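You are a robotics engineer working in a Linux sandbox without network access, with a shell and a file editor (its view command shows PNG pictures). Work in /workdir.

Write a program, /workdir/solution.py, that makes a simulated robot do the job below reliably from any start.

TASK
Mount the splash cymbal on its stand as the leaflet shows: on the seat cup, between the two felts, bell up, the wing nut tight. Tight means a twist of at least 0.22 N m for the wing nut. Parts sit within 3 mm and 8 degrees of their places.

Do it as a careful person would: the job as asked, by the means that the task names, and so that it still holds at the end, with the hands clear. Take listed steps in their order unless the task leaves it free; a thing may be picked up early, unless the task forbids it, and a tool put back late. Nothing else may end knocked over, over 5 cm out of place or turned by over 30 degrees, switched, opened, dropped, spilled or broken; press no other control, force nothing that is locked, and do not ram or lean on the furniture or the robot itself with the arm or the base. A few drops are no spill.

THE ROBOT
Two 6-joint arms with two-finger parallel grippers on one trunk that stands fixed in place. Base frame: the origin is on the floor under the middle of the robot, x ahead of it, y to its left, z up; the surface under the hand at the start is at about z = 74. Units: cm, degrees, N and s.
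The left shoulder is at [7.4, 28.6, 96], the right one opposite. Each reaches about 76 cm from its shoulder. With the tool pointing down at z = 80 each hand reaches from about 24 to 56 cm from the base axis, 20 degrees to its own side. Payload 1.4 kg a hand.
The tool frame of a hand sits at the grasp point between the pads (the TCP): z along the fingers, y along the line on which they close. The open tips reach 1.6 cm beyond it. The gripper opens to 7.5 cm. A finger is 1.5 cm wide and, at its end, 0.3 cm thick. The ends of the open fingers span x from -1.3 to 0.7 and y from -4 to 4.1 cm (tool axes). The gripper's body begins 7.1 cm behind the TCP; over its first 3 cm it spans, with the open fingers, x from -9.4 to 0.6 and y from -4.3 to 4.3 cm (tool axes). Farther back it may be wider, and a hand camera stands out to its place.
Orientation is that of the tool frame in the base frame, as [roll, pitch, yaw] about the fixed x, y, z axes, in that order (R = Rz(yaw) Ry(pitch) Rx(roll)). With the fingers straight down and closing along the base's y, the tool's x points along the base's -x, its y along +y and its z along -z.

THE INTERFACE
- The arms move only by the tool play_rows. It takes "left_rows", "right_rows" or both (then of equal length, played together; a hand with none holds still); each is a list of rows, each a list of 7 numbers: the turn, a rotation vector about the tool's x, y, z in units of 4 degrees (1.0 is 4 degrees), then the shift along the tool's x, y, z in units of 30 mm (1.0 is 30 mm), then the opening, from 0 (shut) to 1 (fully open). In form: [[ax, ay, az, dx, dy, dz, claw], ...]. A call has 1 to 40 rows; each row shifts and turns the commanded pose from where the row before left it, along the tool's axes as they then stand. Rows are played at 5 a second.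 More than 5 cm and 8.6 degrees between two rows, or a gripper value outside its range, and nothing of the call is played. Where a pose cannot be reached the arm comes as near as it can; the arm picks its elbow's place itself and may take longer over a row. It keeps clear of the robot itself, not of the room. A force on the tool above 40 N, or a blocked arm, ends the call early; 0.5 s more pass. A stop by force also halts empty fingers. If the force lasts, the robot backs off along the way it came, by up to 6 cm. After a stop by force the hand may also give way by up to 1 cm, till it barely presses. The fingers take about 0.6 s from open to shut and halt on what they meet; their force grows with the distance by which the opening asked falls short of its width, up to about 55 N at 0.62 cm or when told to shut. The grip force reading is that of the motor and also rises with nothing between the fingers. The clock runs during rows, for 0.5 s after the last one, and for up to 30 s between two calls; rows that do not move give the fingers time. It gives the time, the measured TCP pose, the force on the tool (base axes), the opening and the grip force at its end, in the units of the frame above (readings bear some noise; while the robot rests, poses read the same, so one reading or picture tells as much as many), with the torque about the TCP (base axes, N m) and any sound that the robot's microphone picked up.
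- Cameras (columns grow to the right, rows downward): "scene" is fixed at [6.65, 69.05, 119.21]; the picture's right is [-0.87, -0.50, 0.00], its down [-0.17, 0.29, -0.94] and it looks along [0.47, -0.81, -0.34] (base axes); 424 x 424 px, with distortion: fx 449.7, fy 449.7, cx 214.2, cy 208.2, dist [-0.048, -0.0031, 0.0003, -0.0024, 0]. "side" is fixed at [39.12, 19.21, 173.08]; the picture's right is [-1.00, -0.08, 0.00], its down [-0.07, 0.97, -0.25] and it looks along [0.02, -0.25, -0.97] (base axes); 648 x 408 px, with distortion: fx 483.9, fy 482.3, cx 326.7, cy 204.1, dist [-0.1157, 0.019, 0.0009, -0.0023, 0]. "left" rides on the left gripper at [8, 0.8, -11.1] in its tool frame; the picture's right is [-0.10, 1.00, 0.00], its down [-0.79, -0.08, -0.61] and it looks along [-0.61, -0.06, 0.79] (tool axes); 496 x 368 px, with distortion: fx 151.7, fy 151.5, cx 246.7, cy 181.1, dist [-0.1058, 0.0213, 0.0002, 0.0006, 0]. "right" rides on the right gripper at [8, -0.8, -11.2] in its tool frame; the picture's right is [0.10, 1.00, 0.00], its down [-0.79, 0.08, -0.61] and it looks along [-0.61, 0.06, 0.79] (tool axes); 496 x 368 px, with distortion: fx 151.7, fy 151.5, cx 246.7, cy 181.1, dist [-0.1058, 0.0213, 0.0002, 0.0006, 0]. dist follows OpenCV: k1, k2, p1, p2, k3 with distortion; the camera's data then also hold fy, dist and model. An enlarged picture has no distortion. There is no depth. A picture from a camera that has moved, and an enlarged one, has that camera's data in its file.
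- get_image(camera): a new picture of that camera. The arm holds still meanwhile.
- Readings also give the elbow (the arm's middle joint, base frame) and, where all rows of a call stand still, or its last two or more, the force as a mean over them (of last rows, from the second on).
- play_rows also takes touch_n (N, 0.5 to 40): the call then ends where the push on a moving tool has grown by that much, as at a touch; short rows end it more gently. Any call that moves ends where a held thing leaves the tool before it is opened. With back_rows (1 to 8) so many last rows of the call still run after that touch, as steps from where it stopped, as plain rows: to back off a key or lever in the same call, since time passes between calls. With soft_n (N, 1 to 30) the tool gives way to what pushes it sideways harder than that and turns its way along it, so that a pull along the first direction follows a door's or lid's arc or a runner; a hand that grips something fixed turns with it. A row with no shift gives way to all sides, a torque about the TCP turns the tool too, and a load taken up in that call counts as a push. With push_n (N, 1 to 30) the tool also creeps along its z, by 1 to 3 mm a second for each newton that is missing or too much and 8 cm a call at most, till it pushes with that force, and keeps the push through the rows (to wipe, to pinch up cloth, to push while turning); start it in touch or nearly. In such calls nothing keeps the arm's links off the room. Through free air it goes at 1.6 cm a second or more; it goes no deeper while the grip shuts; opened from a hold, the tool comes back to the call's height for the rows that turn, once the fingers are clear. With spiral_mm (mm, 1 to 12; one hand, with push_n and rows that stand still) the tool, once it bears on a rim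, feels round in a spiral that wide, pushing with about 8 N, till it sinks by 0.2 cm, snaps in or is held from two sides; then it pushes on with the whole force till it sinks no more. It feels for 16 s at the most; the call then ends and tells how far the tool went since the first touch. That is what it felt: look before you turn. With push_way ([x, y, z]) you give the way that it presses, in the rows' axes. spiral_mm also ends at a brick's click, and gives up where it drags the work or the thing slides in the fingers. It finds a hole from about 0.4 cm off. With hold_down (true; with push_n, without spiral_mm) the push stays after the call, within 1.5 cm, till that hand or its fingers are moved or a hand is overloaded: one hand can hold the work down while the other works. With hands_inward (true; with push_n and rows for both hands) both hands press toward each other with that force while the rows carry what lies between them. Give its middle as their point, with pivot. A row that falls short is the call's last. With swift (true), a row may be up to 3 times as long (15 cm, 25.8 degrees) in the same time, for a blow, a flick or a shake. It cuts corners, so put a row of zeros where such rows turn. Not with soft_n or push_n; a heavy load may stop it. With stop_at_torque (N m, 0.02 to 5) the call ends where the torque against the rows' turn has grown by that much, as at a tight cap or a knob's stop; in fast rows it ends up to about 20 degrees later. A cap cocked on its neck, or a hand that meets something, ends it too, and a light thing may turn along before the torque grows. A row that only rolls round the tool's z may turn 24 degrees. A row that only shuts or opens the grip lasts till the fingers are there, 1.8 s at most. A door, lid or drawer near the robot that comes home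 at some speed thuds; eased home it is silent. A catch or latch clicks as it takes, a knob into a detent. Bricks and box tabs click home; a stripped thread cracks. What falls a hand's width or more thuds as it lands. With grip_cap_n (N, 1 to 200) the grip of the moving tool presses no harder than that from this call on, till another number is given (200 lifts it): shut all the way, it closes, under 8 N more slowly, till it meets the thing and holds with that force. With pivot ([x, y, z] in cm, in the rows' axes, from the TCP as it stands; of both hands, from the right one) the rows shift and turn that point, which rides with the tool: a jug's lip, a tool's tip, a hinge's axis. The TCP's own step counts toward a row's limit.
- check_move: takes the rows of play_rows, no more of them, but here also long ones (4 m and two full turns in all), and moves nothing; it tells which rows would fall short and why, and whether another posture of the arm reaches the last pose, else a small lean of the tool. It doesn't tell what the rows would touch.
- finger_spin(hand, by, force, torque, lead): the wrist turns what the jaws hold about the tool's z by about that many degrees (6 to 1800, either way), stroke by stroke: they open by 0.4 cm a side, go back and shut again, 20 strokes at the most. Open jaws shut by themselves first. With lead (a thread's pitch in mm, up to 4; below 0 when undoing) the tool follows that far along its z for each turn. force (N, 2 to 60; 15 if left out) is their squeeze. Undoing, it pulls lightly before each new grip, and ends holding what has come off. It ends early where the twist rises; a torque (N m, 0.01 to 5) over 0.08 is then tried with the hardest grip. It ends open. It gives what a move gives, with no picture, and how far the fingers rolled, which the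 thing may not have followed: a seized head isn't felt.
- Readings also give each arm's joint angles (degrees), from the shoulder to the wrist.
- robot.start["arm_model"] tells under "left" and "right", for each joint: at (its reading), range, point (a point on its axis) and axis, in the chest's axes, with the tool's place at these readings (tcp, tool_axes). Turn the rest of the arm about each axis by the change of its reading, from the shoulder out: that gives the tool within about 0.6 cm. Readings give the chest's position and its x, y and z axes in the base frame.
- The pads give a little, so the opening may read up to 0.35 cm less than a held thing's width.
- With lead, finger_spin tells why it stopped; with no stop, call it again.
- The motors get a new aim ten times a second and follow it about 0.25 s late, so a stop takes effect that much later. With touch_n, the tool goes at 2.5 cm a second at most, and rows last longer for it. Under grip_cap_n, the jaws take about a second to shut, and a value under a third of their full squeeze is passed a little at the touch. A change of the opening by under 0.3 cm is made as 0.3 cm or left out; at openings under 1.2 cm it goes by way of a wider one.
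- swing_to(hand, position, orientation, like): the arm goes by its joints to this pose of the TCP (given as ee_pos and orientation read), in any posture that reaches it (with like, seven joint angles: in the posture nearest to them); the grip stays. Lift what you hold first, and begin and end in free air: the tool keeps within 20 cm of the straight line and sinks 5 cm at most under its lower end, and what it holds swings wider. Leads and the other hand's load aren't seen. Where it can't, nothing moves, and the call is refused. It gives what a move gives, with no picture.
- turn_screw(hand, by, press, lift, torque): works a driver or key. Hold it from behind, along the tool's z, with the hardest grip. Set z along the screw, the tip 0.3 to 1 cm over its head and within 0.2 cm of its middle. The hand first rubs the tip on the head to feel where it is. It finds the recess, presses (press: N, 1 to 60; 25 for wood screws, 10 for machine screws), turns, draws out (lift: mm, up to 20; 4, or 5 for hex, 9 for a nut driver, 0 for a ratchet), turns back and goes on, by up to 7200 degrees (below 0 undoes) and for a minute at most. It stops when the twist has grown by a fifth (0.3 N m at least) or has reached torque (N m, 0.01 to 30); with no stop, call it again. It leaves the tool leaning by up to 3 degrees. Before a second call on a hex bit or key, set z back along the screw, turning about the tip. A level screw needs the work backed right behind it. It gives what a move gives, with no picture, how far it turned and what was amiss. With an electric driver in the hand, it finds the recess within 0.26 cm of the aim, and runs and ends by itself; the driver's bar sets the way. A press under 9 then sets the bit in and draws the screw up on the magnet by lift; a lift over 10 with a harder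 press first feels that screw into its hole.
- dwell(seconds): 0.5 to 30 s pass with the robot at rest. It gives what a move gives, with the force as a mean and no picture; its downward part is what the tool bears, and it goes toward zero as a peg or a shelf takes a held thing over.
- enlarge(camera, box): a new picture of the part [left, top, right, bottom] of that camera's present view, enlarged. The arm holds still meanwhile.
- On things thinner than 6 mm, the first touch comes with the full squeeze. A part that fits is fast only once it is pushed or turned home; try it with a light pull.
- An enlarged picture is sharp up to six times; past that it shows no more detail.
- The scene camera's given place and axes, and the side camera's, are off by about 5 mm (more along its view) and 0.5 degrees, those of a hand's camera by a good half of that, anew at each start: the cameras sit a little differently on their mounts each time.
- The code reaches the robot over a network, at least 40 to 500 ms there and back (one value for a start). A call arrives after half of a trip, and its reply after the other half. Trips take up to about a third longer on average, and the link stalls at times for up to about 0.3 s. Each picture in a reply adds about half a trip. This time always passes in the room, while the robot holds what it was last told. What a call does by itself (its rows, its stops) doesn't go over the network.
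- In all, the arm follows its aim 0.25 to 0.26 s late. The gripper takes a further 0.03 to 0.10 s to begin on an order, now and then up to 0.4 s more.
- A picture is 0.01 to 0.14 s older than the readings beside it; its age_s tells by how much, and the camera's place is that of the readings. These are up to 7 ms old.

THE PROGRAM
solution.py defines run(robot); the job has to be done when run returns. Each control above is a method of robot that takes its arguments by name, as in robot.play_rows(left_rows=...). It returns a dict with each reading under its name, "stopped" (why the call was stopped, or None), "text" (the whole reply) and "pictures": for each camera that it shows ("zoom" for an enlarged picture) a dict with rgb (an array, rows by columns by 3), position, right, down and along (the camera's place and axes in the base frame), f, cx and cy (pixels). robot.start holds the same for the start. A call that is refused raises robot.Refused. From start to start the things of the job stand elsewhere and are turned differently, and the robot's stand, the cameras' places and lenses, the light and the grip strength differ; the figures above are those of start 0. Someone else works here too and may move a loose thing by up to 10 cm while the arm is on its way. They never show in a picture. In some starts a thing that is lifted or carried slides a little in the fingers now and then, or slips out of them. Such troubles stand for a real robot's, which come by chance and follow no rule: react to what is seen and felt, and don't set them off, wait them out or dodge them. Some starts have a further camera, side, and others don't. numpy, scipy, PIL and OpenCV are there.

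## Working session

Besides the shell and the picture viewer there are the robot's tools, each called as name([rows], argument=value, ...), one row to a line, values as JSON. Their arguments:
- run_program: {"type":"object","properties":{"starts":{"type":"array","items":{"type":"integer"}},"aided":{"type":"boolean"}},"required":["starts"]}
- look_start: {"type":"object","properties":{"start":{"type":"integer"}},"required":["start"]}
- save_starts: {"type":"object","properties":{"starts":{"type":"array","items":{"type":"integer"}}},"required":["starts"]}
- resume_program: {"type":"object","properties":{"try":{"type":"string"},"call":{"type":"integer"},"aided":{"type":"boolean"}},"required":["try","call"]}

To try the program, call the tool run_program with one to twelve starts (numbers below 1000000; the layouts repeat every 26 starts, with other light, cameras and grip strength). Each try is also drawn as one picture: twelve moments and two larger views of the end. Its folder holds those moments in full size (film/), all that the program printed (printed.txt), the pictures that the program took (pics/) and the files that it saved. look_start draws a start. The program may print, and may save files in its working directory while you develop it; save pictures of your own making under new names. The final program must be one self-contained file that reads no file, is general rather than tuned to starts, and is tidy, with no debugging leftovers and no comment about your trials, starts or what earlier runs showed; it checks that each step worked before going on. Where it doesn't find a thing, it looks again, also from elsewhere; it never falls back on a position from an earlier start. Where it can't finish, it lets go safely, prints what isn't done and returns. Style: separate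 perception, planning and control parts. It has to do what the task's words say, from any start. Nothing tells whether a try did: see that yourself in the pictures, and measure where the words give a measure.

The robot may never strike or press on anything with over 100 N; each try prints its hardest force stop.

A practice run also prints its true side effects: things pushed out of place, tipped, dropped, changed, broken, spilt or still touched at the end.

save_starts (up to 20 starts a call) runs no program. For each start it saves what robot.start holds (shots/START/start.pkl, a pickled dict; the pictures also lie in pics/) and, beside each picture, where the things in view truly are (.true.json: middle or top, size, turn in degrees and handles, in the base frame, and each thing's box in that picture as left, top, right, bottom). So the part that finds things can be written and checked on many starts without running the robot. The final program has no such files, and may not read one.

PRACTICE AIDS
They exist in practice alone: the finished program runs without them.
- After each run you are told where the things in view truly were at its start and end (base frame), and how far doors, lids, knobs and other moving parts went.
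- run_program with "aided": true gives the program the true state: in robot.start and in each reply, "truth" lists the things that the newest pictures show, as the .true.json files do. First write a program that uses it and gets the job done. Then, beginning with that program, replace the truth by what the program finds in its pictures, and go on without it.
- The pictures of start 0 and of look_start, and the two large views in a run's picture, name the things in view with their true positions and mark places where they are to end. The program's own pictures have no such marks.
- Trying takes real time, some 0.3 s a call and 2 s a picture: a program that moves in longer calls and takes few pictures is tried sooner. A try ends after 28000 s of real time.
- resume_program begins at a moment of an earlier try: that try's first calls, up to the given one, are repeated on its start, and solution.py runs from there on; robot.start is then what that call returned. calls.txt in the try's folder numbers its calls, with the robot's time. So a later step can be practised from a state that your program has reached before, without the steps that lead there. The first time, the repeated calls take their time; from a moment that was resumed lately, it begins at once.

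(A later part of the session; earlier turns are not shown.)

View /workdir/pics/m.png

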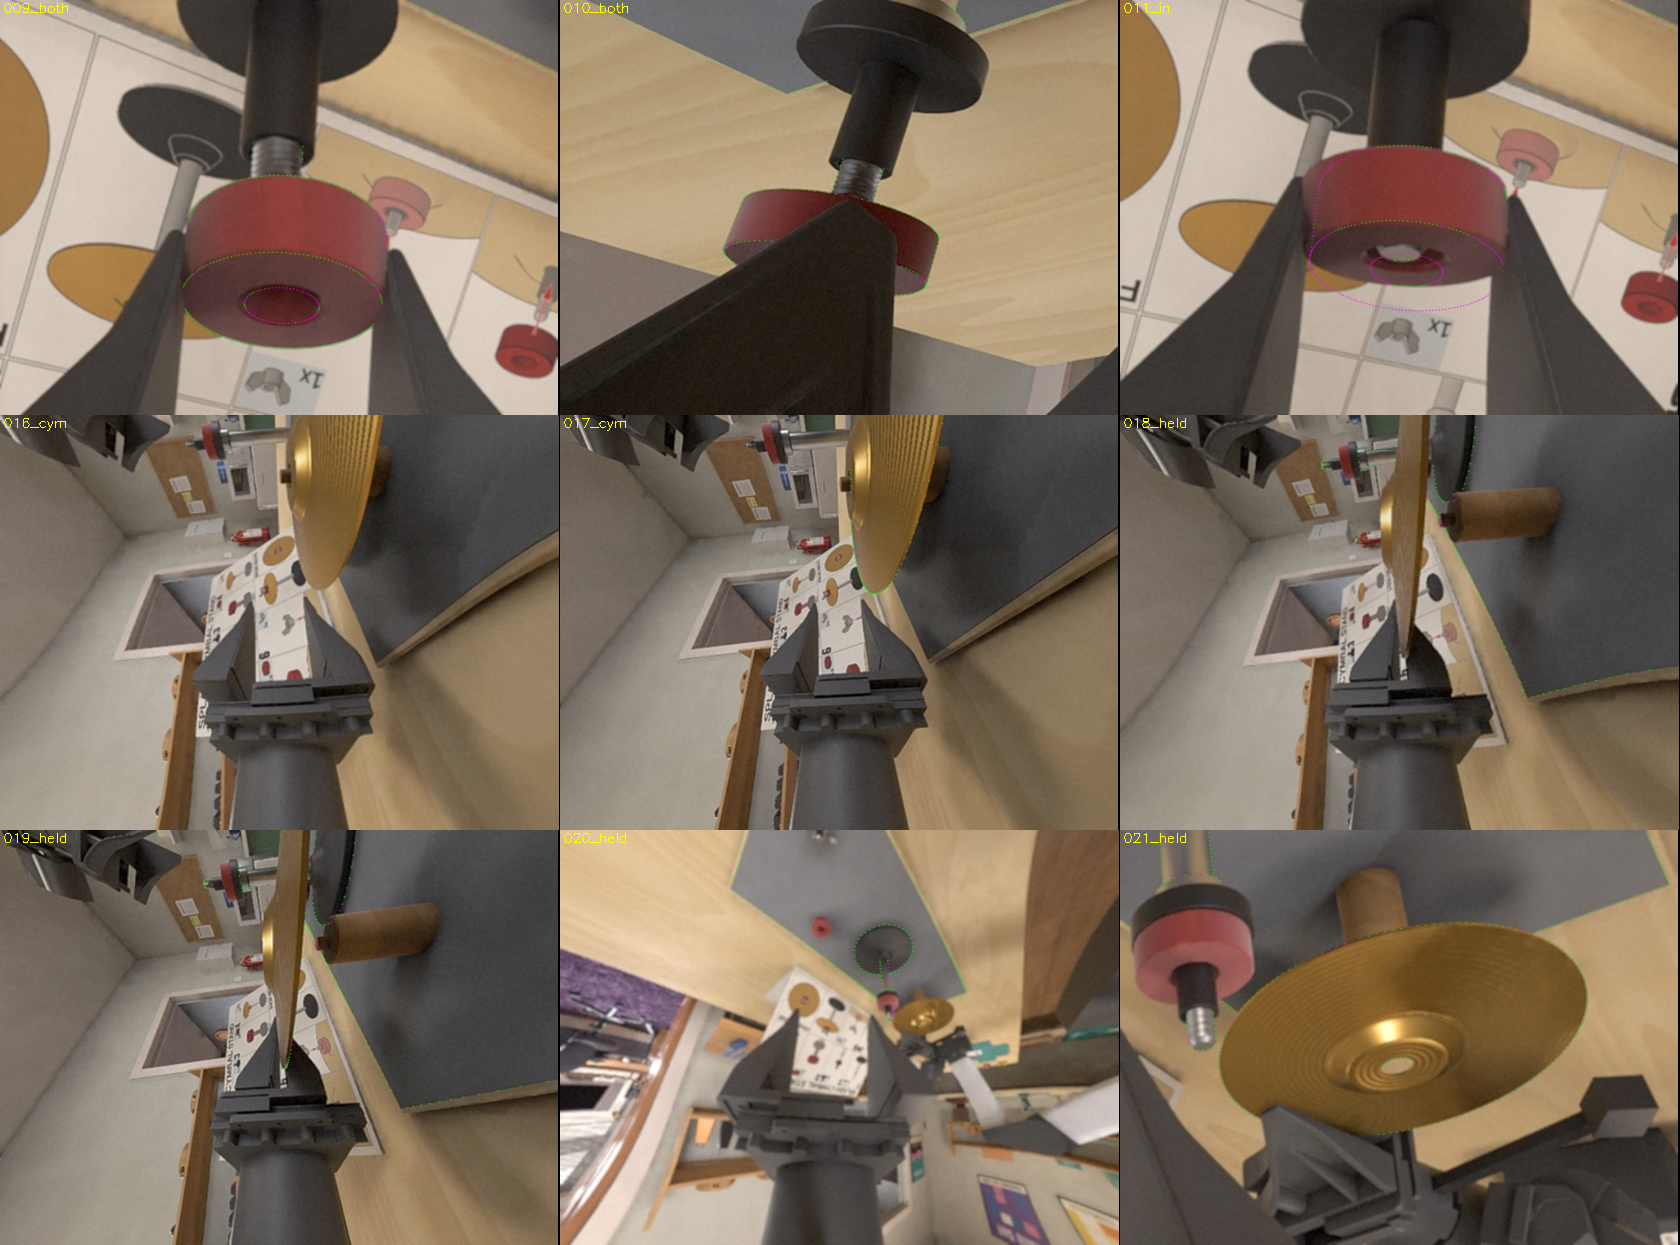

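```bash
cd /workdir; ls; ls src dev runs; wc -l src/*.py dev/*.py; cat src/a_geometry.py src/b_shapes.py
```

```text
dev
pics
runs
shots
solution.py
src
start0
dev:
__pycache__
ba.py
ba2.py
ba22.pkl
build.py
core.py
core2.py
cymreach.py
dbg.py
dims.py
err.py
err2.py
err3.py
fing.py
kin.py
lib.py
mont.py
ov.py
reach.py
reg0.py
shapes.py
t.py
vis.py
x_base.py
x_cup.py
x_cym.py
x_felt.py
x_motion.py
x_nut.py

runs:
002_start1
003_start1
004_start1
005_start0
006_start0
006_start1
006_start10
006_start11
006_start2
006_start3
006_start4
006_start5
006_start6
006_start7
006_start8
006_start9
007_start0
007_start1
008_start0
009_start0
010_start0
011_start0
012_start0
013_start0

src:
a_geometry.py
b_shapes.py
c_fitting.py
d_scene.py
e_planning.py
f_arm.py
    85 src/a_geometry.py
   201 src/b_shapes.py
   155 src/c_fitting.py
   103 src/d_scene.py
    57 src/e_planning.py
   198 src/f_arm.py
    73 dev/ba.py
    70 dev/ba2.py
     6 dev/build.py
   263 dev/core.py
   799 dev/core2.py
    32 dev/cymreach.py
    53 dev/dbg.py
    27 dev/dims.py
     8 dev/err.py
    42 dev/err2.py
    41 dev/err3.py
    43 dev/fing.py
    37 dev/kin.py
    79 dev/lib.py
    18 dev/mont.py
     9 dev/ov.py
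    38 dev/reach.py
    40 dev/reg0.py
    22 dev/shapes.py
     9 dev/t.py
    26 dev/vis.py
    53 dev/x_base.py
    46 dev/x_cup.py
    38 dev/x_cym.py
    14 dev/x_felt.py
    22 dev/x_motion.py
    11 dev/x_nut.py
  2718 total
"""Mount a splash cymbal on its stand: seat cup, felt, cymbal, felt, wing nut.

Perception fits the outlines of known shapes to the hand cameras' pictures, planning picks
hand poses that are reachable and clear, control moves the soft arms and does the steps.
Lengths are in cm; angles are in radians unless a name or a constant says degrees.
"""
import cv2
import numpy as np
from scipy.ndimage import gaussian_filter1d, maximum_filter1d
from scipy.spatial import ConvexHull
from scipy.spatial.transform import Rotation


# ======================================================================================
# Geometry
# ======================================================================================

UP = np.array([0.0, 0.0, 1.0])


def unit(v):
    return v / (np.linalg.norm(v, axis=-1, keepdims=True) + 1e-12)


def turn(vector):
    return Rotation.from_rotvec(vector).as_matrix()


def turn_of(matrix):
    return Rotation.from_matrix(matrix).as_rotvec()


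def yawed(degrees):
    return turn(UP * np.radians(degrees))


def heading(degrees):
    return yawed(degrees)[:, 0]


def bearing(v):
    return np.degrees(np.arctan2(v[1], v[0]))


def leaning(azimuth, lean, roll=0.0):
    """Tool axes with the fingers leaning from straight down toward an azimuth (degrees)."""
    return Rotation.from_euler("ZYZ", [azimuth, 180 - lean, roll], degrees=True).as_matrix()


def spread(shift, degrees):
    """Standard deviations of a pose: three shifts and three turns."""
    return np.r_[np.broadcast_to(shift, 3), np.radians(np.broadcast_to(degrees, 3))] + 1e-6


class Pose:
    def __init__(self, p=(0, 0, 0), R=np.eye(3)):
        self.p, self.R = np.array(p, float), np.array(R, float)

    def __matmul__(self, other):
        return Pose(self.out(other.p), self.R @ other.R)

    def inv(self):
        return Pose(-self.p @ self.R, self.R.T)

    def out(self, x):
        return np.asarray(x) @ self.R.T + self.p

    def into(self, x):
        return (np.asarray(x) - self.p) @ self.R

    def shifted(self, d):
        return Pose(self.p + d, self.R)

    def moved(self, d):
        return Pose(self.p + d[:3], turn(d[3:]) @ self.R)

    def turned(self, R, centre):
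        return Pose(centre + R @ (self.p - centre), R @ self.R)

    def minus(self, other):
        return np.r_[self.p - other.p, turn_of(self.R @ other.R.T)]

    def tilt(self):
        return np.degrees(np.arccos(np.clip(self.R[2, 2], -1, 1)))


# ======================================================================================
# Shapes
# ======================================================================================

class Lathe:
    """A solid of revolution; profile runs (radius, height) with the solid on its left."""

    def __init__(self, profile, look, skip=(), creases=()):
        self.profile = np.array(profile, float)
        self.look = look if isinstance(look, list) else [look] * len(profile)
        self.creases = creases
        step = np.diff(self.profile, axis=0)
        self.normals = unit(np.c_[step[:, 1], -step[:, 0]])

    def contour(self, eye, spacing):
        out = []
        for i in range(1, len(self.profile) - 1):
            r, h = self.profile[i]
            (a, b), (c, d) = self.normals[i - 1:i + 1]
            if self.look[i] is None or a * d - b * c <= 0: continue
            ang = np.linspace(0, 2 * np.pi, int(np.clip(2 * np.pi * r / spacing, 12, 160)), endpoint=False)
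            radial = np.c_[np.cos(ang), np.sin(ang), 0 * ang]
            x = r * radial + h * UP
            n1, n2 = a * radial + b * UP, c * radial + d * UP
            f1, f2 = ((n * (eye - x)).sum(1) > 0 for n in (n1, n2))
            rim = f1 != f2
            out.append((x[rim], np.cross(UP, radial)[rim], (n1 + n2)[rim], self.look[i], i))
            if i in self.creases:
                m = f1 & f2
                out.append((x[m], np.cross(UP, radial)[m], (n1 - n2)[m], 'edge', i + .25))
        reach, bearing = np.hypot(*eye[:2]), np.arctan2(eye[1], eye[0])
        for i, (a, b) in enumerate(self.normals):
            (r0, h0), (r1, h1) = self.profile[i:i + 2]
            n = int(np.hypot(r1 - r0, h1 - h0) / spacing)
            if a < 0.3 or n < 1 or self.look[i] is None: continue
            cos = (r0 - b / a * (eye[2] - h0)) / max(reach, 1e-6)
            if abs(cos) >= 1: continue
            s = (np.arange(n)[:, None] + 0.5) / n
            for ang in bearing + np.arccos(cos) * np.array([1, -1]):
                radial = np.array([np.cos(ang), np.sin(ang), 0])
                lo, hi = r0 * radial + h0 * UP, r1 * radial + h1 * UP
                out.append((lo + s * (hi - lo), 0 * s + unit(hi - lo), 0 * s + a * radial + b * UP, self.look[i], i + .5))
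        return out

    def hides(self, eye, x):
        d = x - eye
        far = 1 - 0.12 / np.linalg.norm(d, axis=1)
        hit = np.zeros(len(x), bool)
        dz = np.where(abs(d[:, 2]) < 1e-9, 1e-9, d[:, 2])
        for (r0, h0), (r1, h1) in zip(self.profile, self.profile[1:]):
            if abs(h1 - h0) < 1e-6:
                t = (h0 - eye[2]) / dz
                r = np.linalg.norm(eye[:2] + t[:, None] * d[:, :2], axis=1)
                hit |= (t > 0) & (t < far) & (r > min(r0, r1)) & (r < max(r0, r1))
                continue
            k = (r1 - r0) / (h1 - h0)
            re = r0 + k * (eye[2] - h0)
            a = (d[:, :2] ** 2).sum(1) - (k * dz) ** 2
            b = d[:, :2] @ eye[:2] - re * k * dz
            disc = b * b - a * (eye[:2] @ eye[:2] - re * re)
            for sign in (1, -1):
                t = (-b + sign * np.sqrt(np.maximum(disc, 0))) / (a + 1e-12)
                z = eye[2] + t * dz
                hit |= (disc > 1e-3 * a * a / (d * d).sum(1)) & (t > 0) & (t < far) & (z > min(h0, h1)) & (z < max(h0, h1))
        return hit


class Prism:
    """A convex outline in the x-z plane (counter-clockwise), drawn out along y."""

    def __init__(self, outline, half, look):
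        o = np.array(outline, float); n = len(o)
        self.look = look
        self.corners = np.array([[x, y, z] for y in (-half, half) for x, z in o])
        step = np.roll(o, -1, 0) - o
        self.normals = np.vstack([unit(np.c_[step[:, 1], 0 * step[:, 0], -step[:, 0]]), [0, -1, 0], [0, 1, 0]])
        self.offsets = (self.corners @ self.normals.T).max(0)
        self.edges = [e for i in range(n) for e in ((i, i + n, i, (i - 1) % n), (i, (i + 1) % n, i, n), (i + n, (i + 1) % n + n, i, n + 1))]

    def contour(self, eye, spacing):
        facing = self.normals @ eye > self.offsets
        out = []
        for j, (a, b, f, g) in enumerate(self.edges):
            lo, hi = self.corners[a], self.corners[b]
            n = int(np.linalg.norm(hi - lo) / spacing)
            if n and (facing[f] or facing[g]):
                s = (np.arange(n)[:, None] + 0.5) / n
                side = self.normals[f] + self.normals[g] * (1 if facing[f] != facing[g] else -1)
                out.append((lo + s * (hi - lo), 0 * s + unit(hi - lo), 0 * s + side, self.look if facing[f] != facing[g] else 'edge', j))
        return out

    def hides(self, eye, x):
        d = x - eye
        rate = d @ self.normals.T
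        t = (self.offsets - 0.01 - self.normals @ eye) / np.where(abs(rate) < 1e-9, 1e-9, rate)
        enter = np.where(rate < 0, t, 0).max(1)
        leave = np.where(rate >= 0, t, 1).min(1)
        return enter < leave


class Sheet:

    def __init__(self, hx, hy): self.half = np.array([hx, hy, 0])

    def contour(self, eye, spacing):
        out = []
        for j, (o, t) in enumerate((np.eye(3)[[0, 1]], np.eye(3)[[1, 0]], -np.eye(3)[[0, 1]], -np.eye(3)[[1, 0]])):
            s = np.linspace(-1, 1, int(2 * abs(t @ self.half) / max(spacing, 0.3)))[1:-1, None]
            out.append((self.half * (o + s * t), 0 * s + t, 0 * s + o, 'grey', j))
        return out

    def hides(self, eye, x): return np.zeros(len(x), bool)


class Thing:
    """Solids at a pose; a soft thing is scaled along its own axes."""

    def __init__(self, solids, pose, name=""):
        self.solids, self.pose, self.name = solids, pose, name
        self.scale = np.ones(3)

    def local(self, x):
        return self.pose.into(x) / self.scale

    def hides(self, eye, x):
        eye, x = self.local(eye), self.local(x)
        return np.any([s.hides(eye, x) for s in self.solids], axis=0)


class Hull(Prism):
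    """A convex body that only hides what lies behind it."""

    def __init__(self, corners):
        planes = ConvexHull(corners).equations
        self.corners, self.normals, self.offsets = np.array(corners), planes[:, :3], -planes[:, 3]


class Wire:
    """A dark body's outline as one fixed camera sees it; side tells where the body lies."""

    def __init__(self, points, side):
        self.points, self.side = points, side

    def contour(self, eye, spacing):
        out = []
        for j, (a, b) in enumerate(zip(self.points, self.points[1:])):
            n = max(int(np.linalg.norm(b - a) / spacing), 2)
            s = (np.arange(n)[:, None] + 0.5) / n
            outward = self.side * unit(np.cross(b - a, eye - a))
            out.append((a + s * (b - a), 0 * s + unit(b - a), 0 * s + outward, "dark", j))
        return out

    def hides(self, eye, x):
        return np.zeros(len(x), bool)


BOARD_Z = 74.9
ROD_TOP, COLLAR_TOP = 16.9, 12.2
CUP_DISC, CUP_TOP, FELT_TOP, CYMBAL_TOP, HUB_TOP = 0.89, 3.585, 1.19, 1.33, 1.37
CYMBAL_RADIUS, PEG_HEIGHT = 7.6, 4.8

BOARD = [Sheet(10.64, 27.62)]
STAND = [Lathe(
    [(0, .1), (5.97, .15), (5.94, 1.145), (1.8, 1.6), (1, 2.7), (.795, 2.7), (.795, 11.32), (1.137, 11.32),
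     (1.137, COLLAR_TOP), (.4, COLLAR_TOP), (.4, 16.8), (.3, ROD_TOP), (0, ROD_TOP)],
    [None, "dark", "dark", None, None] + ["edge"] * 7 + [None], creases=(8,))]
CUP = [Lathe([(.45, 0), (1.888, .02), (1.888, CUP_DISC), (.595, CUP_DISC), (.595, CUP_TOP), (.45, CUP_TOP), (.45, 0)],
             ["dark"] * 5 + [None] * 2)]
FELT = [Lathe([(.67, 0), (1.785, 0), (1.785, FELT_TOP), (.67, FELT_TOP), (.67, 0)],
              ["red"] * 3 + ["edge", None], creases=(2, 3))]
CYMBAL = [Lathe(
    [(.65, 1.2), (1.95, 1.2), (2.65, .62), (7.57, 0), (CYMBAL_RADIUS, .15), (2.7, .72), (2, CYMBAL_TOP),
     (.65, CYMBAL_TOP), (.65, 1.2)], [None] * 3 + ["brass"] * 2 + [None, None, "edge", None])]
WING = [(.9, .3), (2, .78), (2.27, 1.93), (1.62, 2.37), (.8, 1.38)]
NUT = [Lathe([(.43, 0), (.945, 0), (.945, HUB_TOP), (.43, HUB_TOP), (.43, 0)], "edge", creases=(2, 3)),
       Prism(WING, .2, "edge"), Prism([(-x, z) for x, z in WING[::-1]], .2, "edge")]

FINGER_OUTLINE = np.array([(-3.48, 0, -2.2), (-.6, 0, 1.53), (.54, 0, 1.55), (.6, .27, 1.6), (.6, .76, -1.15),
                           (.6, 1.36, -2.6)])
FINGER_SECTIONS = [(1.65, -.65, .33), (-1.2, -2.8, .85), (-6, -7, 2.4), (-7.1, -9.4, 2.4)]  # z, back, thickness
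HAND_BLOCKS = [((-9.4, .7), (-5, 5), (-10.5, -7.1)), ((-7.6, -1.2), (-3.2, 3.2), (-24, -10))]
CAMERA_BLOCK = ((0, 10.5), (-3, 3), (-15, -10))


def block(xs, ys, zs):
    return [(x, y, z) for x in xs for y in ys for z in zs]


def finger_wires(width):
    return [Wire((FINGER_OUTLINE + [0, width / 2, 0]) * [1, side, 1], -side) for side in (1, -1)]


def hand_solids(width):
    solids = [Hull(block(*b)) for b in HAND_BLOCKS]
    for side in (1, -1):
        rings = [block((back, .68), (side * (width / 2 - .03), side * (width / 2 + thick)), [z])
                 for z, back, thick in FINGER_SECTIONS]
        solids += [Hull(a + b) for a, b in zip(rings, rings[1:])]
    return solids
```

```bash
cd /workdir; cat src/c_fitting.py src/d_scene.py
```

```text
# ======================================================================================
# Perception: fitting outlines to pictures
# ======================================================================================

GAMMA = 2.2
LOOKS = {
    "grey": np.array([0.5, 0.5, -1]),
    "brass": np.array([-0.5, -0.5, 1]),
    "dark": np.ones(3) / 3,
    "red": np.array([-1.0, 1, 0]),
}


class View:

    def __init__(self, picture, carrier, mount):
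        self.rgb = np.asarray(picture['rgb'], np.float32)
        self.carrier, self.mount = carrier, mount
        self.f = np.array([picture['f'], picture.get('fy', picture['f'])])
        self.centre = np.array([picture['cx'], picture['cy']])
        self.dist = np.array(picture.get('dist', np.zeros(5)), float)
        self.size = np.array(self.rgb.shape[1::-1])
        self.enlarged = not self.dist.any()

    @property
    def pose(self): return self.carrier.pose @ self.mount

    def project(self, x):
        q = self.pose.into(x)
        z = np.maximum(q[..., 2], 1e-3)
        u, v = q[..., 0] / z, q[..., 1] / z
        k1, k2, p1, p2, k3 = self.dist
        r2 = np.minimum(u * u + v * v, 25)
        g = 1 + r2 * (k1 + r2 * (k2 + r2 * k3))
        return np.stack([u * g + 2 * p1 * u * v + p2 * (r2 + 2 * u * u), v * g + p1 * (r2 + 2 * v * v) + 2 * p2 * u * v], -1) * self.f + self.centre

    def shows(self, uv, margin=2):
        return ((uv > margin) & (uv < self.size - 1 - margin)).all(-1)

    def sample(self, uv):
        uv = uv.astype(np.float32)
        return cv2.remap(self.rgb, uv[..., 0], uv[..., 1], cv2.INTER_LINEAR, borderMode=cv2.BORDER_REPLICATE)


def camera_pose(picture):
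    axes = np.array([picture['right'], picture['down'], picture['along']], float).T
    return Pose(picture['position'], Rotation.from_matrix(axes).as_matrix())


class Trace:
    """The visible contour of one thing in one view, with the picture's edges across it."""

    def __init__(self, view, thing, others=()):
        self.view, self.thing = view, thing
        cam = view.pose
        depth = max(np.linalg.norm(thing.pose.p - cam.p), 8)
        pieces = [c for s in thing.solids for c in s.contour(thing.local(cam.p), 3.5 * depth / view.f[0])]
        x, t, o = (np.vstack([c[i] for c in pieces]) for i in range(3))
        look = np.concatenate([[c[3]] * len(c[0]) for c in pieces])
        ids = np.concatenate([[c[4]] * len(c[0]) for c in pieces])
        x, t, o = thing.pose.out(x * thing.scale), t * thing.scale @ thing.pose.R.T, o @ thing.pose.R.T
        uv = view.project(x)
        keep = view.shows(uv)
        for other in [thing, *others]:
            keep[keep] = ~other.hides(cam.p, x[keep] + 0.02 * unit(o[keep]) * (other is thing))
        self.x, t, o, self.uv, self.look, self.ids = x[keep], t[keep], o[keep], uv[keep], look[keep], ids[keep]
        grad = np.stack([(view.project(self.x + 1e-3 * e) - self.uv) / 1e-3 for e in np.eye(3)], -1)
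        self.along = unit(np.einsum('nij,nj->ni', grad, t))
        self.across = self.along[:, ::-1] * [1, -1]
        self.across *= np.where(np.einsum('ni,nij,nj->n', self.across, grad, o) < 0, -1, 1)[:, None]
        self.grad = np.einsum('ni,nij->nj', self.across, grad)

    def jacobian(self, body):
        sign = (body is self.thing) - (body is self.view.carrier)
        return sign * np.c_[self.grad, np.cross(self.x - body.pose.p, self.grad)]

    def colours(self, s):
        """Colours at the offsets s across the contour, smoothed along it."""
        uv = self.uv[:, None] + s[..., None] * self.across[:, None]
        span = np.clip(self.view.f[0] / 220, 1.2, 3.6)
        return np.mean([self.view.sample(uv + k * self.along[:, None]) for k in np.linspace(-span, span, 5)], axis=0)

    def response(self, reach):
        """Edge strength at offsets -reach..reach (half-pixel steps) across the contour."""
        p = np.log(self.colours(np.arange(-2 * reach - 3, 2 * reach + 4) / 2) + 14)
        step = (p[:, 6:] + p[:, 5:-1] + p[:, 4:-2] - p[:, 2:-4] - p[:, 1:-5] - p[:, :-6]) / 3
        out = np.sqrt((step ** 2).mean(2))
        for look, weights in LOOKS.items():
            out[self.look == look] = np.maximum(step[self.look == look] @ weights, 0)
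        return out

    def edges(self, reach):
        g = self.response(reach + 2)
        s = np.arange(g.shape[1]) / 2 - reach - 2
        g = g * ((g >= maximum_filter1d(g, 5, axis=1)) & (abs(s) <= reach))
        k = (np.sqrt(g) * np.exp(-(s / reach) ** 2)).argmax(1)
        offset, top = s[k], g[np.arange(len(k)), k]
        for _ in range(2):
            p = self.colours(offset[:, None] + np.linspace(-2, 2, 9)) ** GAMMA
            jump = p[:, -1] - p[:, 0]
            share = np.einsum('nsc,nc->ns', p - p[:, :1], jump) / ((jump ** 2).sum(1, keepdims=True) + 1e-6)
            offset = offset + np.clip(2 - (share.sum(1) - 0.5) / 2, -0.6, 0.6)
        return offset, np.clip((top - 0.02) / 0.12, 0, 1)


def search(body, sigma, traces, rng=np.random.default_rng(0), count=600):
    """Move a body to where its contours lie best on edges, within about 2.5 sigma."""
    traces = [t for t in traces if len(t.x)]
    if not traces: return 0
    J = np.vstack([t.jacobian(body) for t in traces]) * sigma
    reach = int(np.clip(2.5 * np.percentile(np.linalg.norm(J, axis=1), 90), 4, 70))
    g = np.vstack([t.response(reach) for t in traces])
    g = g / (g + 0.15)
    g = np.pad(g - 0.7 * gaussian_filter1d(g, 16, axis=1), ((0, 0), (1, 1)))
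    rows = np.arange(len(J))
    pool, scale = np.zeros((1, 6)), 1.1
    for width in np.geomspace(max(reach / 7, 1), 0.7, 7):
        soft = gaussian_filter1d(maximum_filter1d(g, int(2 * width) * 2 + 1, axis=1), width, axis=1)
        soft[:, [0, -1]] = 0
        cov = np.linalg.inv(np.eye(6) / scale ** 2 + (J.T @ J / len(J) / (2 * width) ** 2 if len(pool) > 1 else 0))
        pool = np.vstack([pool, pool[rng.integers(len(pool), size=count * (3 if len(pool) == 1 else 1))]])
        noise = rng.multivariate_normal(np.zeros(6), cov, len(pool)); noise[:30] = 0
        pool = pool + noise
        k = np.clip(np.rint(2 * (pool @ J.T + reach)).astype(int) + 1, 0, g.shape[1] - 1)
        score = soft[rows, k].mean(1) - 0.003 * (pool ** 2).sum(1)
        pool, scale = pool[np.argsort(-score)[:30]], scale * 0.7
    body.pose = body.pose.moved(pool[0] * sigma)
    return score.max()


def refine(priors, make_traces, reaches=(5, 3, 2)):
    """Least squares over the poses of several bodies; priors: {body: (pose, sigma)}."""
    bodies = list(priors)
    stiff = np.concatenate([priors[b][1] for b in bodies]) ** -2.0
    for reach in reaches:
        traces = [t for t in make_traces() if len(t.x)]
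        if not traces: return [], np.diag(1 / stiff)
        J = np.vstack([np.hstack([t.jacobian(b) for b in bodies]) for t in traces])
        found = [t.edges(reach) for t in traces]
        d, trust = (np.concatenate(a) for a in zip(*found))
        off = np.concatenate([b.pose.minus(priors[b][0]) for b in bodies])
        step = np.zeros(len(off))
        for width in np.geomspace(reach, max(reach / 3, 0.8), 6):
            w = trust / (1 + ((d - J @ step) / width) ** 2) ** 2
            H = J.T @ (w[:, None] * J) + np.diag(stiff)
            step = np.linalg.solve(H, J.T @ (w * d) - stiff * off)
        for i, b in enumerate(bodies):
            b.pose = b.pose.moved(step[6 * i:6 * i + 6])
    miss = np.split(d - J @ step, np.cumsum([len(t.x) for t in traces]))
    for t, m, (_, trust) in zip(traces, miss, found):
        t.miss, t.good = m, (abs(m) < 1.2) & (trust > 0.25)
    return traces, np.linalg.inv(H)



# ======================================================================================
# Perception: the scene
# ======================================================================================

def wide_view(arm):
    return View(arm.robot.get_image(camera=arm.side)["pictures"][arm.side], arm.hand, arm.mount)


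def enlarged_view(arm, wide, middle, half_width):
    half = np.maximum(half_width, wide.size[0] / 12) * wide.size / wide.size[0]
    half = np.minimum(half, wide.size / 2)
    middle = np.clip(middle, half, wide.size - half)
    box = [float(v) for v in (*(middle - half), *(middle + half))]
    return View(arm.robot.enlarge(camera=arm.side, box=box)["pictures"]["zoom"], arm.hand, arm.mount)


def close_view(arm, wide, point, radius):
    """An enlarged picture of a ball round a point."""
    rim = wide.project(point + radius * np.vstack([np.eye(3), -np.eye(3)]) @ wide.pose.R.T)
    middle = wide.project(point)
    return enlarged_view(arm, wide, middle, (abs(rim - middle).max(0) * wide.size[0] / wide.size).max())


def calibrate_camera(arm, wide):
    """Find where the hand's camera truly sits from the outline of the open fingers."""
    view = enlarged_view(arm, wide, wide.project(arm.pose.out([-1, 0, 0])), wide.size[0] / 8)
    camera, fingers = Thing([], arm.mount), Thing(finger_wires(arm.OPENING), Pose())
    view.carrier, view.mount = camera, Pose()
    sigma = spread(0.25, 0.3)
    search(camera, sigma, [Trace(view, fingers)])
    traces, _ = refine({camera: (arm.mount, sigma)}, lambda: [Trace(view, fingers)], (6, 3, 2))
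    if agreement(traces) < 0.5:
        return False
    arm.mount = wide.mount = camera.pose
    return True


def agreement(traces, thing=None):
    """The share of an outline that lies on edges."""
    good = [t.good for t in traces if thing in (None, t.thing)]
    return np.concatenate(good).mean() if good else 0.0


class Scene:
    """What is known of the things; the stand's foot is the reference for every other pose."""

    def __init__(self, arms):
        self.arms = arms
        self.board, self.stand = Thing(BOARD, Pose(), "board"), Thing(STAND, Pose(), "stand")
        self.parts = []

    @property
    def things(self):
        return [self.board, self.stand, *self.parts]

    def on_rod(self, height):
        return self.stand.pose.out([0, 0, height])

    def traces(self, views, things):
        cover = self.things[1:] + [arm.hand for arm in self.arms]
        return [Trace(view, thing, [c for c in cover if c is not thing]) for view in views for thing in things]

    def register(self, arm, views):
        """Correct the hand's pose by the board and the stand."""
        guess, sigma = arm.pose, np.hypot(arm.bias.sigma(), spread(0.1, 0.15))
        landmarks = [self.board, self.stand]
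        search(arm.hand, sigma, self.traces(views[:1], landmarks))
        traces, covariance = refine({arm.hand: (guess, 2 * sigma)}, lambda: self.traces(views, landmarks))
        seen, arm.hand.pose = arm.pose, guess
        if agreement(traces) < 0.4:
            return False
        arm.observe(seen, covariance)
        return True

    def look(self, arm, *closeups):
        """A wide picture and enlarged ones of (point, radius) pairs, with the hand registered."""
        wide = wide_view(arm)
        self.register(arm, [wide])
        return [wide] + [close_view(arm, wide, point, radius) for point, radius in closeups]

    def locate(self, thing, views, sigma):
        """Refine a thing's pose; gives the share of its outline that the pictures bear out."""
        guess = thing.pose
        search(thing, sigma, self.traces(views, [thing]))
        traces, _ = refine({thing: (guess, 2 * sigma)}, lambda: self.traces(views, [thing]))
        return agreement(traces)

    def compare(self, part, sigma, views):
        """Fit a part and the hands that carry the views together, against the stand."""
        arms = [arm for arm in self.arms if any(view.carrier is arm.hand for view in views)]
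        close = [view for view in views if view.enlarged]
        guesses = {arm.hand: (arm.pose, spread(0.15, 0.25)) for arm in arms}
        guesses[part] = (part.pose, 2 * sigma)
        for arm in arms:
            search(arm.hand, spread(0.06, 0.05), self.traces([v for v in close if v.carrier is arm.hand], [self.stand]))
        search(part, sigma, self.traces(close, [part]))
        traces, covariance = refine(
            guesses, lambda: self.traces(views, [self.board, self.stand]) + self.traces(close, [part]))
        for i, arm in enumerate(arms):
            arm.observe(arm.pose, covariance[6 * i:6 * i + 6, 6 * i:6 * i + 6])
        return agreement(traces, part)
```

```bash
cd /workdir; cat src/e_planning.py src/f_arm.py; cat dev/build.py dev/dbg.py
```

```text
# ======================================================================================
# Planning
# ======================================================================================

class Chain:
    """Forward and inverse kinematics of one arm, for many postures at once."""
    JOINTS = [0, 1, 3, 4, 5, 6]

    def __init__(self, start, side):
        model = start["arm_model"][side]
        chest = Pose(start["chest position"], np.array(start["chest axes"]).T)
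        self.home = np.radians(model["at"])[self.JOINTS]
        self.low, self.high = np.radians(model["range"])[self.JOINTS].T
        self.points = chest.out(model["point"])[self.JOINTS]
        self.axes = unit(np.array(model["axis"]) @ chest.R.T)[self.JOINTS]
        self.tool = Pose(chest.out(model["tcp"]), turn(turn_of(chest.R @ np.array(model["tool_axes"]).T)))

    def frames(self, q):
        """Tool position, tool axes, Jacobian and joint places for each row of q."""
        q = np.atleast_2d(q)
        R, t = np.tile(np.eye(3), (len(q), 1, 1)), np.zeros((len(q), 3))
        points, axes = [], []
        for point, axis, angle in zip(self.points, self.axes, (q - self.home).T):
            points.append(R @ point + t)
            axes.append(R @ axis)
            R = R @ turn(angle[:, None] * axis)
            t = points[-1] - R @ point
        p, points, axes = R @ self.tool.p + t, np.stack(points, 1), np.stack(axes, 1)
        jacobian = np.concatenate([np.cross(axes, p[:, None] - points), axes], 2).transpose(0, 2, 1)
        return p, R @ self.tool.R, jacobian, points

    def poses(self, q):
        return [Pose(p, R) for p, R in zip(*self.frames(q)[:2])]

    def solve(self, poses, seed):
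        """Joint angles for each pose, and how far they fall short of it."""
        goal_p, goal_R = np.array([a.p for a in poses]), np.array([a.R for a in poses])
        q = np.broadcast_to(seed, (len(poses), 6)).copy()
        weight = np.array([1, 1, 1, 20, 20, 20.0])
        for _ in range(60):
            p, R, jacobian, _ = self.frames(q)
            miss = np.c_[goal_p - p, turn_of(goal_R @ R.transpose(0, 2, 1))] * weight
            if abs(miss).max() < 1e-4:
                break
            Jt = jacobian.transpose(0, 2, 1) * weight
            step = np.linalg.solve(Jt @ Jt.transpose(0, 2, 1) + 0.05 * np.eye(6), Jt @ miss[..., None])[..., 0]
            q = np.clip(q + step / np.maximum(abs(step).max(1, keepdims=True) / 0.3, 1), self.low, self.high)
        return q, np.linalg.norm(miss, axis=1)

    def margin(self, q):
        """Degrees to the nearest joint limit."""
        return np.degrees(np.minimum(q - self.low, self.high - q).min(-1))

    def azimuth(self, p):
        return bearing(p - self.points[0])


# ======================================================================================
# Control: the arms
# ======================================================================================

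class Bias:
    """Kalman filter for how the true hand pose differs from what the motors read.

    State: joint offsets, a steady pose offset, and a local one that fades as the arm moves on.
    """
    SAG = np.radians([0, 0.54, 0, 2.5, 0, 0]) / 30
    LOCAL = spread(0.13, 0.2) ** 2

    def __init__(self, chain, q):
        self.chain, self.q = chain, q
        self.x = np.zeros(18)
        joints = np.radians([0.8, 0.7, 0.5, 2.6, 1.1, 2.0])
        mix = np.eye(18)
        mix[6:9, :6] = -chain.frames(q)[2][0, :3]
        self.P = mix @ np.diag(np.r_[joints ** 2, spread(0.5, 0.4) ** 2, self.LOCAL]) @ mix.T

    def joint_offsets(self, q):
        p, R, jacobian, _ = self.chain.frames(q)
        lever = jacobian[:, 2] + np.cross(jacobian[:, 3:].transpose(0, 2, 1), -15 * R[:, None, :, 2])[..., 2]
        return self.x[:6] - self.SAG * lever

    def true_poses(self, q):
        return [pose.moved(self.x[6:12] + self.x[12:]) for pose in self.chain.poses(q + self.joint_offsets(q))]

    def joints_for(self, poses, seed):
        offset = self.x[6:12] + self.x[12:]
        q, short = self.chain.solve([pose.moved(-offset) for pose in poses], seed)
        return q - self.joint_offsets(q), short

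    def advance(self, q):
        keep = np.exp(-np.linalg.norm(q - self.q) / 0.6 - 0.02)
        fade = np.r_[np.ones(12), np.full(6, keep)]
        self.q, self.x = q, fade * self.x
        self.P = self.P * np.outer(fade, fade) + np.diag(np.r_[np.zeros(12), self.LOCAL * (1 - keep ** 2)])

    def sensitivity(self):
        return np.c_[self.chain.frames(self.q + self.x[:6])[2][0], np.eye(6), np.eye(6)]

    def sigma(self):
        H = self.sensitivity()
        return np.sqrt(np.diag(H @ self.P @ H.T))

    def observe(self, pose, covariance):
        H = self.sensitivity()
        gain = self.P @ H.T @ np.linalg.inv(H @ self.P @ H.T + covariance)
        start, self.P = self.x, self.P - gain @ H @ self.P
        for _ in range(3):
            self.x = start + gain @ (pose.minus(self.true_poses(self.q)[0]) + H @ (self.x - start))


class Friction:
    """Each joint trails its aim by centre + band * direction; both are learnt while it moves."""

    def __init__(self):
        self.band = np.radians([0.25, 0.7, 0.6, 0.45, 0.35, 0.3])
        self.x = np.c_[np.zeros(6), self.band]
        self.P = np.array([np.diag([b, 0.3 * b]) ** 2 for b in self.band])

    def lag(self, direction):
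        return self.x[:, 0] + self.x[:, 1] * direction

    def learn(self, lag, direction, moved):
        drift = min(np.linalg.norm(moved) / 0.5, 1)
        for j, b in enumerate(self.band):
            self.P[j] += np.diag([0.3 * b, 0.08 * b]) ** 2 * (drift + 0.01)
            h = np.array([1, direction[j]])
            surprise = lag[j] - h @ self.x[j]
            if abs(direction[j]) == 1 and (abs(moved[j]) > np.radians(0.08) or surprise * direction[j] > 0):
                gain = self.P[j] @ h / (h @ self.P[j] @ h + np.radians(0.05) ** 2)
                self.x[j] += gain * surprise
                self.P[j] -= np.outer(gain, h @ self.P[j])


class Arm:
    """One arm with its gripper; poses are true ones, as the pictures tell them."""
    OPENING = 7.5

    def __init__(self, robot, side):
        self.robot, self.side = robot, side
        self.chain = Chain(robot.start, side)
        self.friction = Friction()
        self.reply, self.q = robot.start, self.chain.home
        self.q = self.read_joints()
        self.bias = Bias(self.chain, self.q)
        self.hand = Thing([], Pose(), side + " hand")
        self.mount = self.read_pose().inv() @ camera_pose(robot.start["pictures"][side])
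        self.aim, self.aim_q = self.read_pose(), self.q
        self.direction = np.zeros(6)
        self.claw = 1.0
        self.load = None
        self.update(robot.start)

    def reading(self, name):
        return self.reply[f"{self.side}_{name}"]

    @property
    def width(self):
        return self.reading("width")

    @property
    def pose(self):
        return self.hand.pose

    def read_pose(self):
        turned = Rotation.from_euler("xyz", self.reading("orientation"), degrees=True)
        return Pose(self.reading("ee_pos"), turned.as_matrix())

    def read_joints(self):
        return self.chain.solve([self.read_pose()], np.radians(self.reading("joint angles"))[Chain.JOINTS])[0][0]

    def update(self, reply):
        self.reply = reply
        self.q = self.read_joints()
        self.bias.advance(self.q)
        self.hand.solids = hand_solids(self.width)
        self.place_hand(self.bias.true_poses(self.q)[0])

    def place_hand(self, pose):
        if self.load is not None:
            self.load.pose = pose @ self.hand.pose.inv() @ self.load.pose
        self.hand.pose = pose

    def observe(self, pose, covariance):
        self.bias.observe(pose, covariance + np.diag(spread(0.005, 0.02) ** 2))
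        self.place_hand(self.bias.true_poses(self.q)[0])

    def joints_for(self, poses):
        return self.bias.joints_for(poses, self.q)

    def play(self, rows, **options):
        for first in range(0, len(rows), 40):
            reply = self.robot.play_rows(**{self.side + "_rows": rows[first:first + 40]}, **options)
            if reply["stopped"]:
                break
        self.update(reply)
        if reply["stopped"]:
            self.aim, self.aim_q, self.direction = self.read_pose(), self.q, np.zeros(6)
        return reply["stopped"]

    def row_to(self, aim):
        """Rows that take the commanded pose to aim, each within the allowed step."""
        step = self.aim.inv() @ aim
        turning = turn_of(step.R)
        n = int(max(np.linalg.norm(step.p) / 4.5, np.degrees(np.linalg.norm(turning)) / 8)) + 1
        self.aim = aim
        return [[*map(float, np.degrees(turning) / n / 4), *map(float, step.p @ turn(turning * k / n) / n / 3),
                 float(self.claw)] for k in range(n)]

    def follow(self, path, free=True, **options):
        """Run through joint postures, leading each joint by its friction."""
        before = last = self.q
        aims = []
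        for q in path:
            moving = abs(q - last) > np.radians(0.03)
            self.direction = np.where(moving, np.sign(q - last), self.direction)
            self.aim_q = np.where(moving, q + self.friction.lag(self.direction), self.aim_q)
            last = np.where(moving, q, last)
            aims.append(np.clip(self.aim_q, self.chain.low + 0.01, self.chain.high - 0.01))
        rows = [row for aim in self.chain.poses(np.array(aims + aims[-1:])) for row in self.row_to(aim)]
        stopped = self.play(rows, **options)
        if free and not stopped:
            self.friction.learn(self.aim_q - self.q, self.direction, self.q - before)
        return stopped

    @staticmethod
    def easing(steps):
        return (1 - np.cos(np.linspace(0, np.pi, int(1.5 * steps) + 3)[1:])) / 2

    def travel(self, q):
        """Go to a posture by the joints."""
        reach = np.linalg.norm(self.chain.poses(q)[0].p - self.read_pose().p)
        steps = self.easing(max(np.degrees(abs(q - self.q).max()) / 5, reach / 2.5))
        return self.follow(self.q + steps[:, None] * (q - self.q))

    def move(self, pose, step=1.5, **options):
        """Go to a pose along a straight line."""
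        way = pose.minus(self.pose)
        steps = self.easing(max(np.linalg.norm(way[:3]) / step, np.degrees(np.linalg.norm(way[3:])) / 4))
        return self.follow(self.joints_for([self.pose.moved(s * way) for s in steps])[0], **options)

    def settle(self, pose, within=0.04, tries=5):
        """Move to a pose and take out what the friction leaves over."""
        for _ in range(tries):
            miss = pose.minus(self.pose)
            if np.linalg.norm(miss[:3]) < within and np.degrees(np.linalg.norm(miss[3:])) < 10 * within:
                return True
            self.move(pose)
        return False

    def grip(self, width, force=200, rows=2):
        self.claw = np.clip(width / self.OPENING, 0, 1)
        self.play([[0, 0, 0, 0, 0, 0, float(self.claw)]] * rows, grip_cap_n=force)

import sys,glob
src=''.join(open(f).read() for f in sorted(glob.glob('/workdir/src/*.py')))
open('/workdir/dev/core2.py','w').write(src)
for extra in sys.argv[1:]: src+='\n'+open(f'/workdir/dev/{extra}.py').read()
open('/workdir/solution.py','w').write(src.rstrip()+'\n')
compile(src,'solution.py','exec')
# ---- development harness ----
import pickle, sys, os
np.set_printoptions(precision=2,suppress=True,linewidth=170)
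class Spy:
    def __init__(s,robot): s.r=robot; s.start=robot.start; s.n=0; s.truth={}; s.Refused=robot.Refused; s.note(robot.start)
    def note(s,r):
        seen={}
        for t in r.get('truth') or []: seen.setdefault(t['name'],[]).append(t)
        s.truth.update(seen)
    def __getattr__(s,k):
        if k.startswith('__') or k=='r': raise AttributeError(k)
        f=getattr(s.r,k)
        def g(**kw):
            r=f(**kw); s.n+=1; s.note(r)
            if k not in('get_image','enlarge'):
                extra=[l for l in r['text'].split('\n') if l and not l.startswith(('time_s','left_','right_','chest','right joints','left joints','stops so far'))]
                if extra or r['stopped']: print('   !!',s.n,r['stopped'],str(extra)[:300])
            return r
        return g
    def __getstate__(s): return dict(n=s.n,truth=s.truth)
    def __setstate__(s,d): s.__dict__.update(d)
    def T(s,name): return ' '.join(f"{t['centre']} yaw{t['yaw']} tilt{t['tilt']}" for t in s.truth.get(name,[]))
def overlay(view, traces, scale=2):
    im = cv2.resize((255*(view.rgb[..., ::-1]/255)**.75).astype(np.uint8), None, fx=scale, fy=scale, interpolation=cv2.INTER_CUBIC)
    for t in traces:
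        if t.view is not view: continue
        for u, g in zip(t.uv, getattr(t, 'good', np.ones(len(t.uv), bool))):
            cv2.circle(im, (int(((u[0] + .5) * scale - .5) * 16), int(((u[1] + .5) * scale - .5) * 16)), 7, (0, 255, 0) if g else (255, 0, 255), -1, cv2.LINE_AA, 4)
    return im
LAST=[]; NSAVE=[0]
_refine=refine
def refine(*a,**k):
    r=_refine(*a,**k); LAST[:]=r[0]; return r
def shot(tag,views=None,traces=None):
    traces=LAST if traces is None else traces
    views=views or list({id(t.view):t.view for t in traces}.values())
    os.makedirs('ov',exist_ok=True)
    for v in views:
        NSAVE[0]+=1; cv2.imwrite(f'ov/{NSAVE[0]:03d}_{tag}.jpg',overlay(v,traces),[1,90])
Pose.__repr__=lambda s:f'{s.p} t{np.degrees(np.arcsin(s.R[:2,2]))}'
def state(a,tag=''):
    print(f'#{a.robot.n}',tag,a.side[0],a.pose.p,'lag',a.aim.p-a.read_pose().p,'F',a.reading('wrist_force'),'T',a.reading('torque'),'w',a.width,a.reading('grasp_force'))
class Pk(pickle.Pickler):
    def reducer_override(s,o):
        if isinstance(o,type) and globals().get(o.__name__) is o: return (eval,('__import__("builtins").DEVG["%s"]'%o.__name__,))
        return NotImplemented
import builtins; builtins.DEVG=globals()
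def save(obj,spy,tag):
    for a in obj.arms: a.reply={k:v for k,v in a.reply.items() if k!='pictures'}
    Pk(open(f'state_{spy.n}_{tag}.pkl','wb')).dump(obj); print('saved',spy.n,tag)
def load(path,robot):
    obj=pickle.load(open(path,'rb')); spy=obj.arms[0].robot; spy.r=robot; spy.start=robot.start; spy.Refused=robot.Refused
    return obj,spy
```

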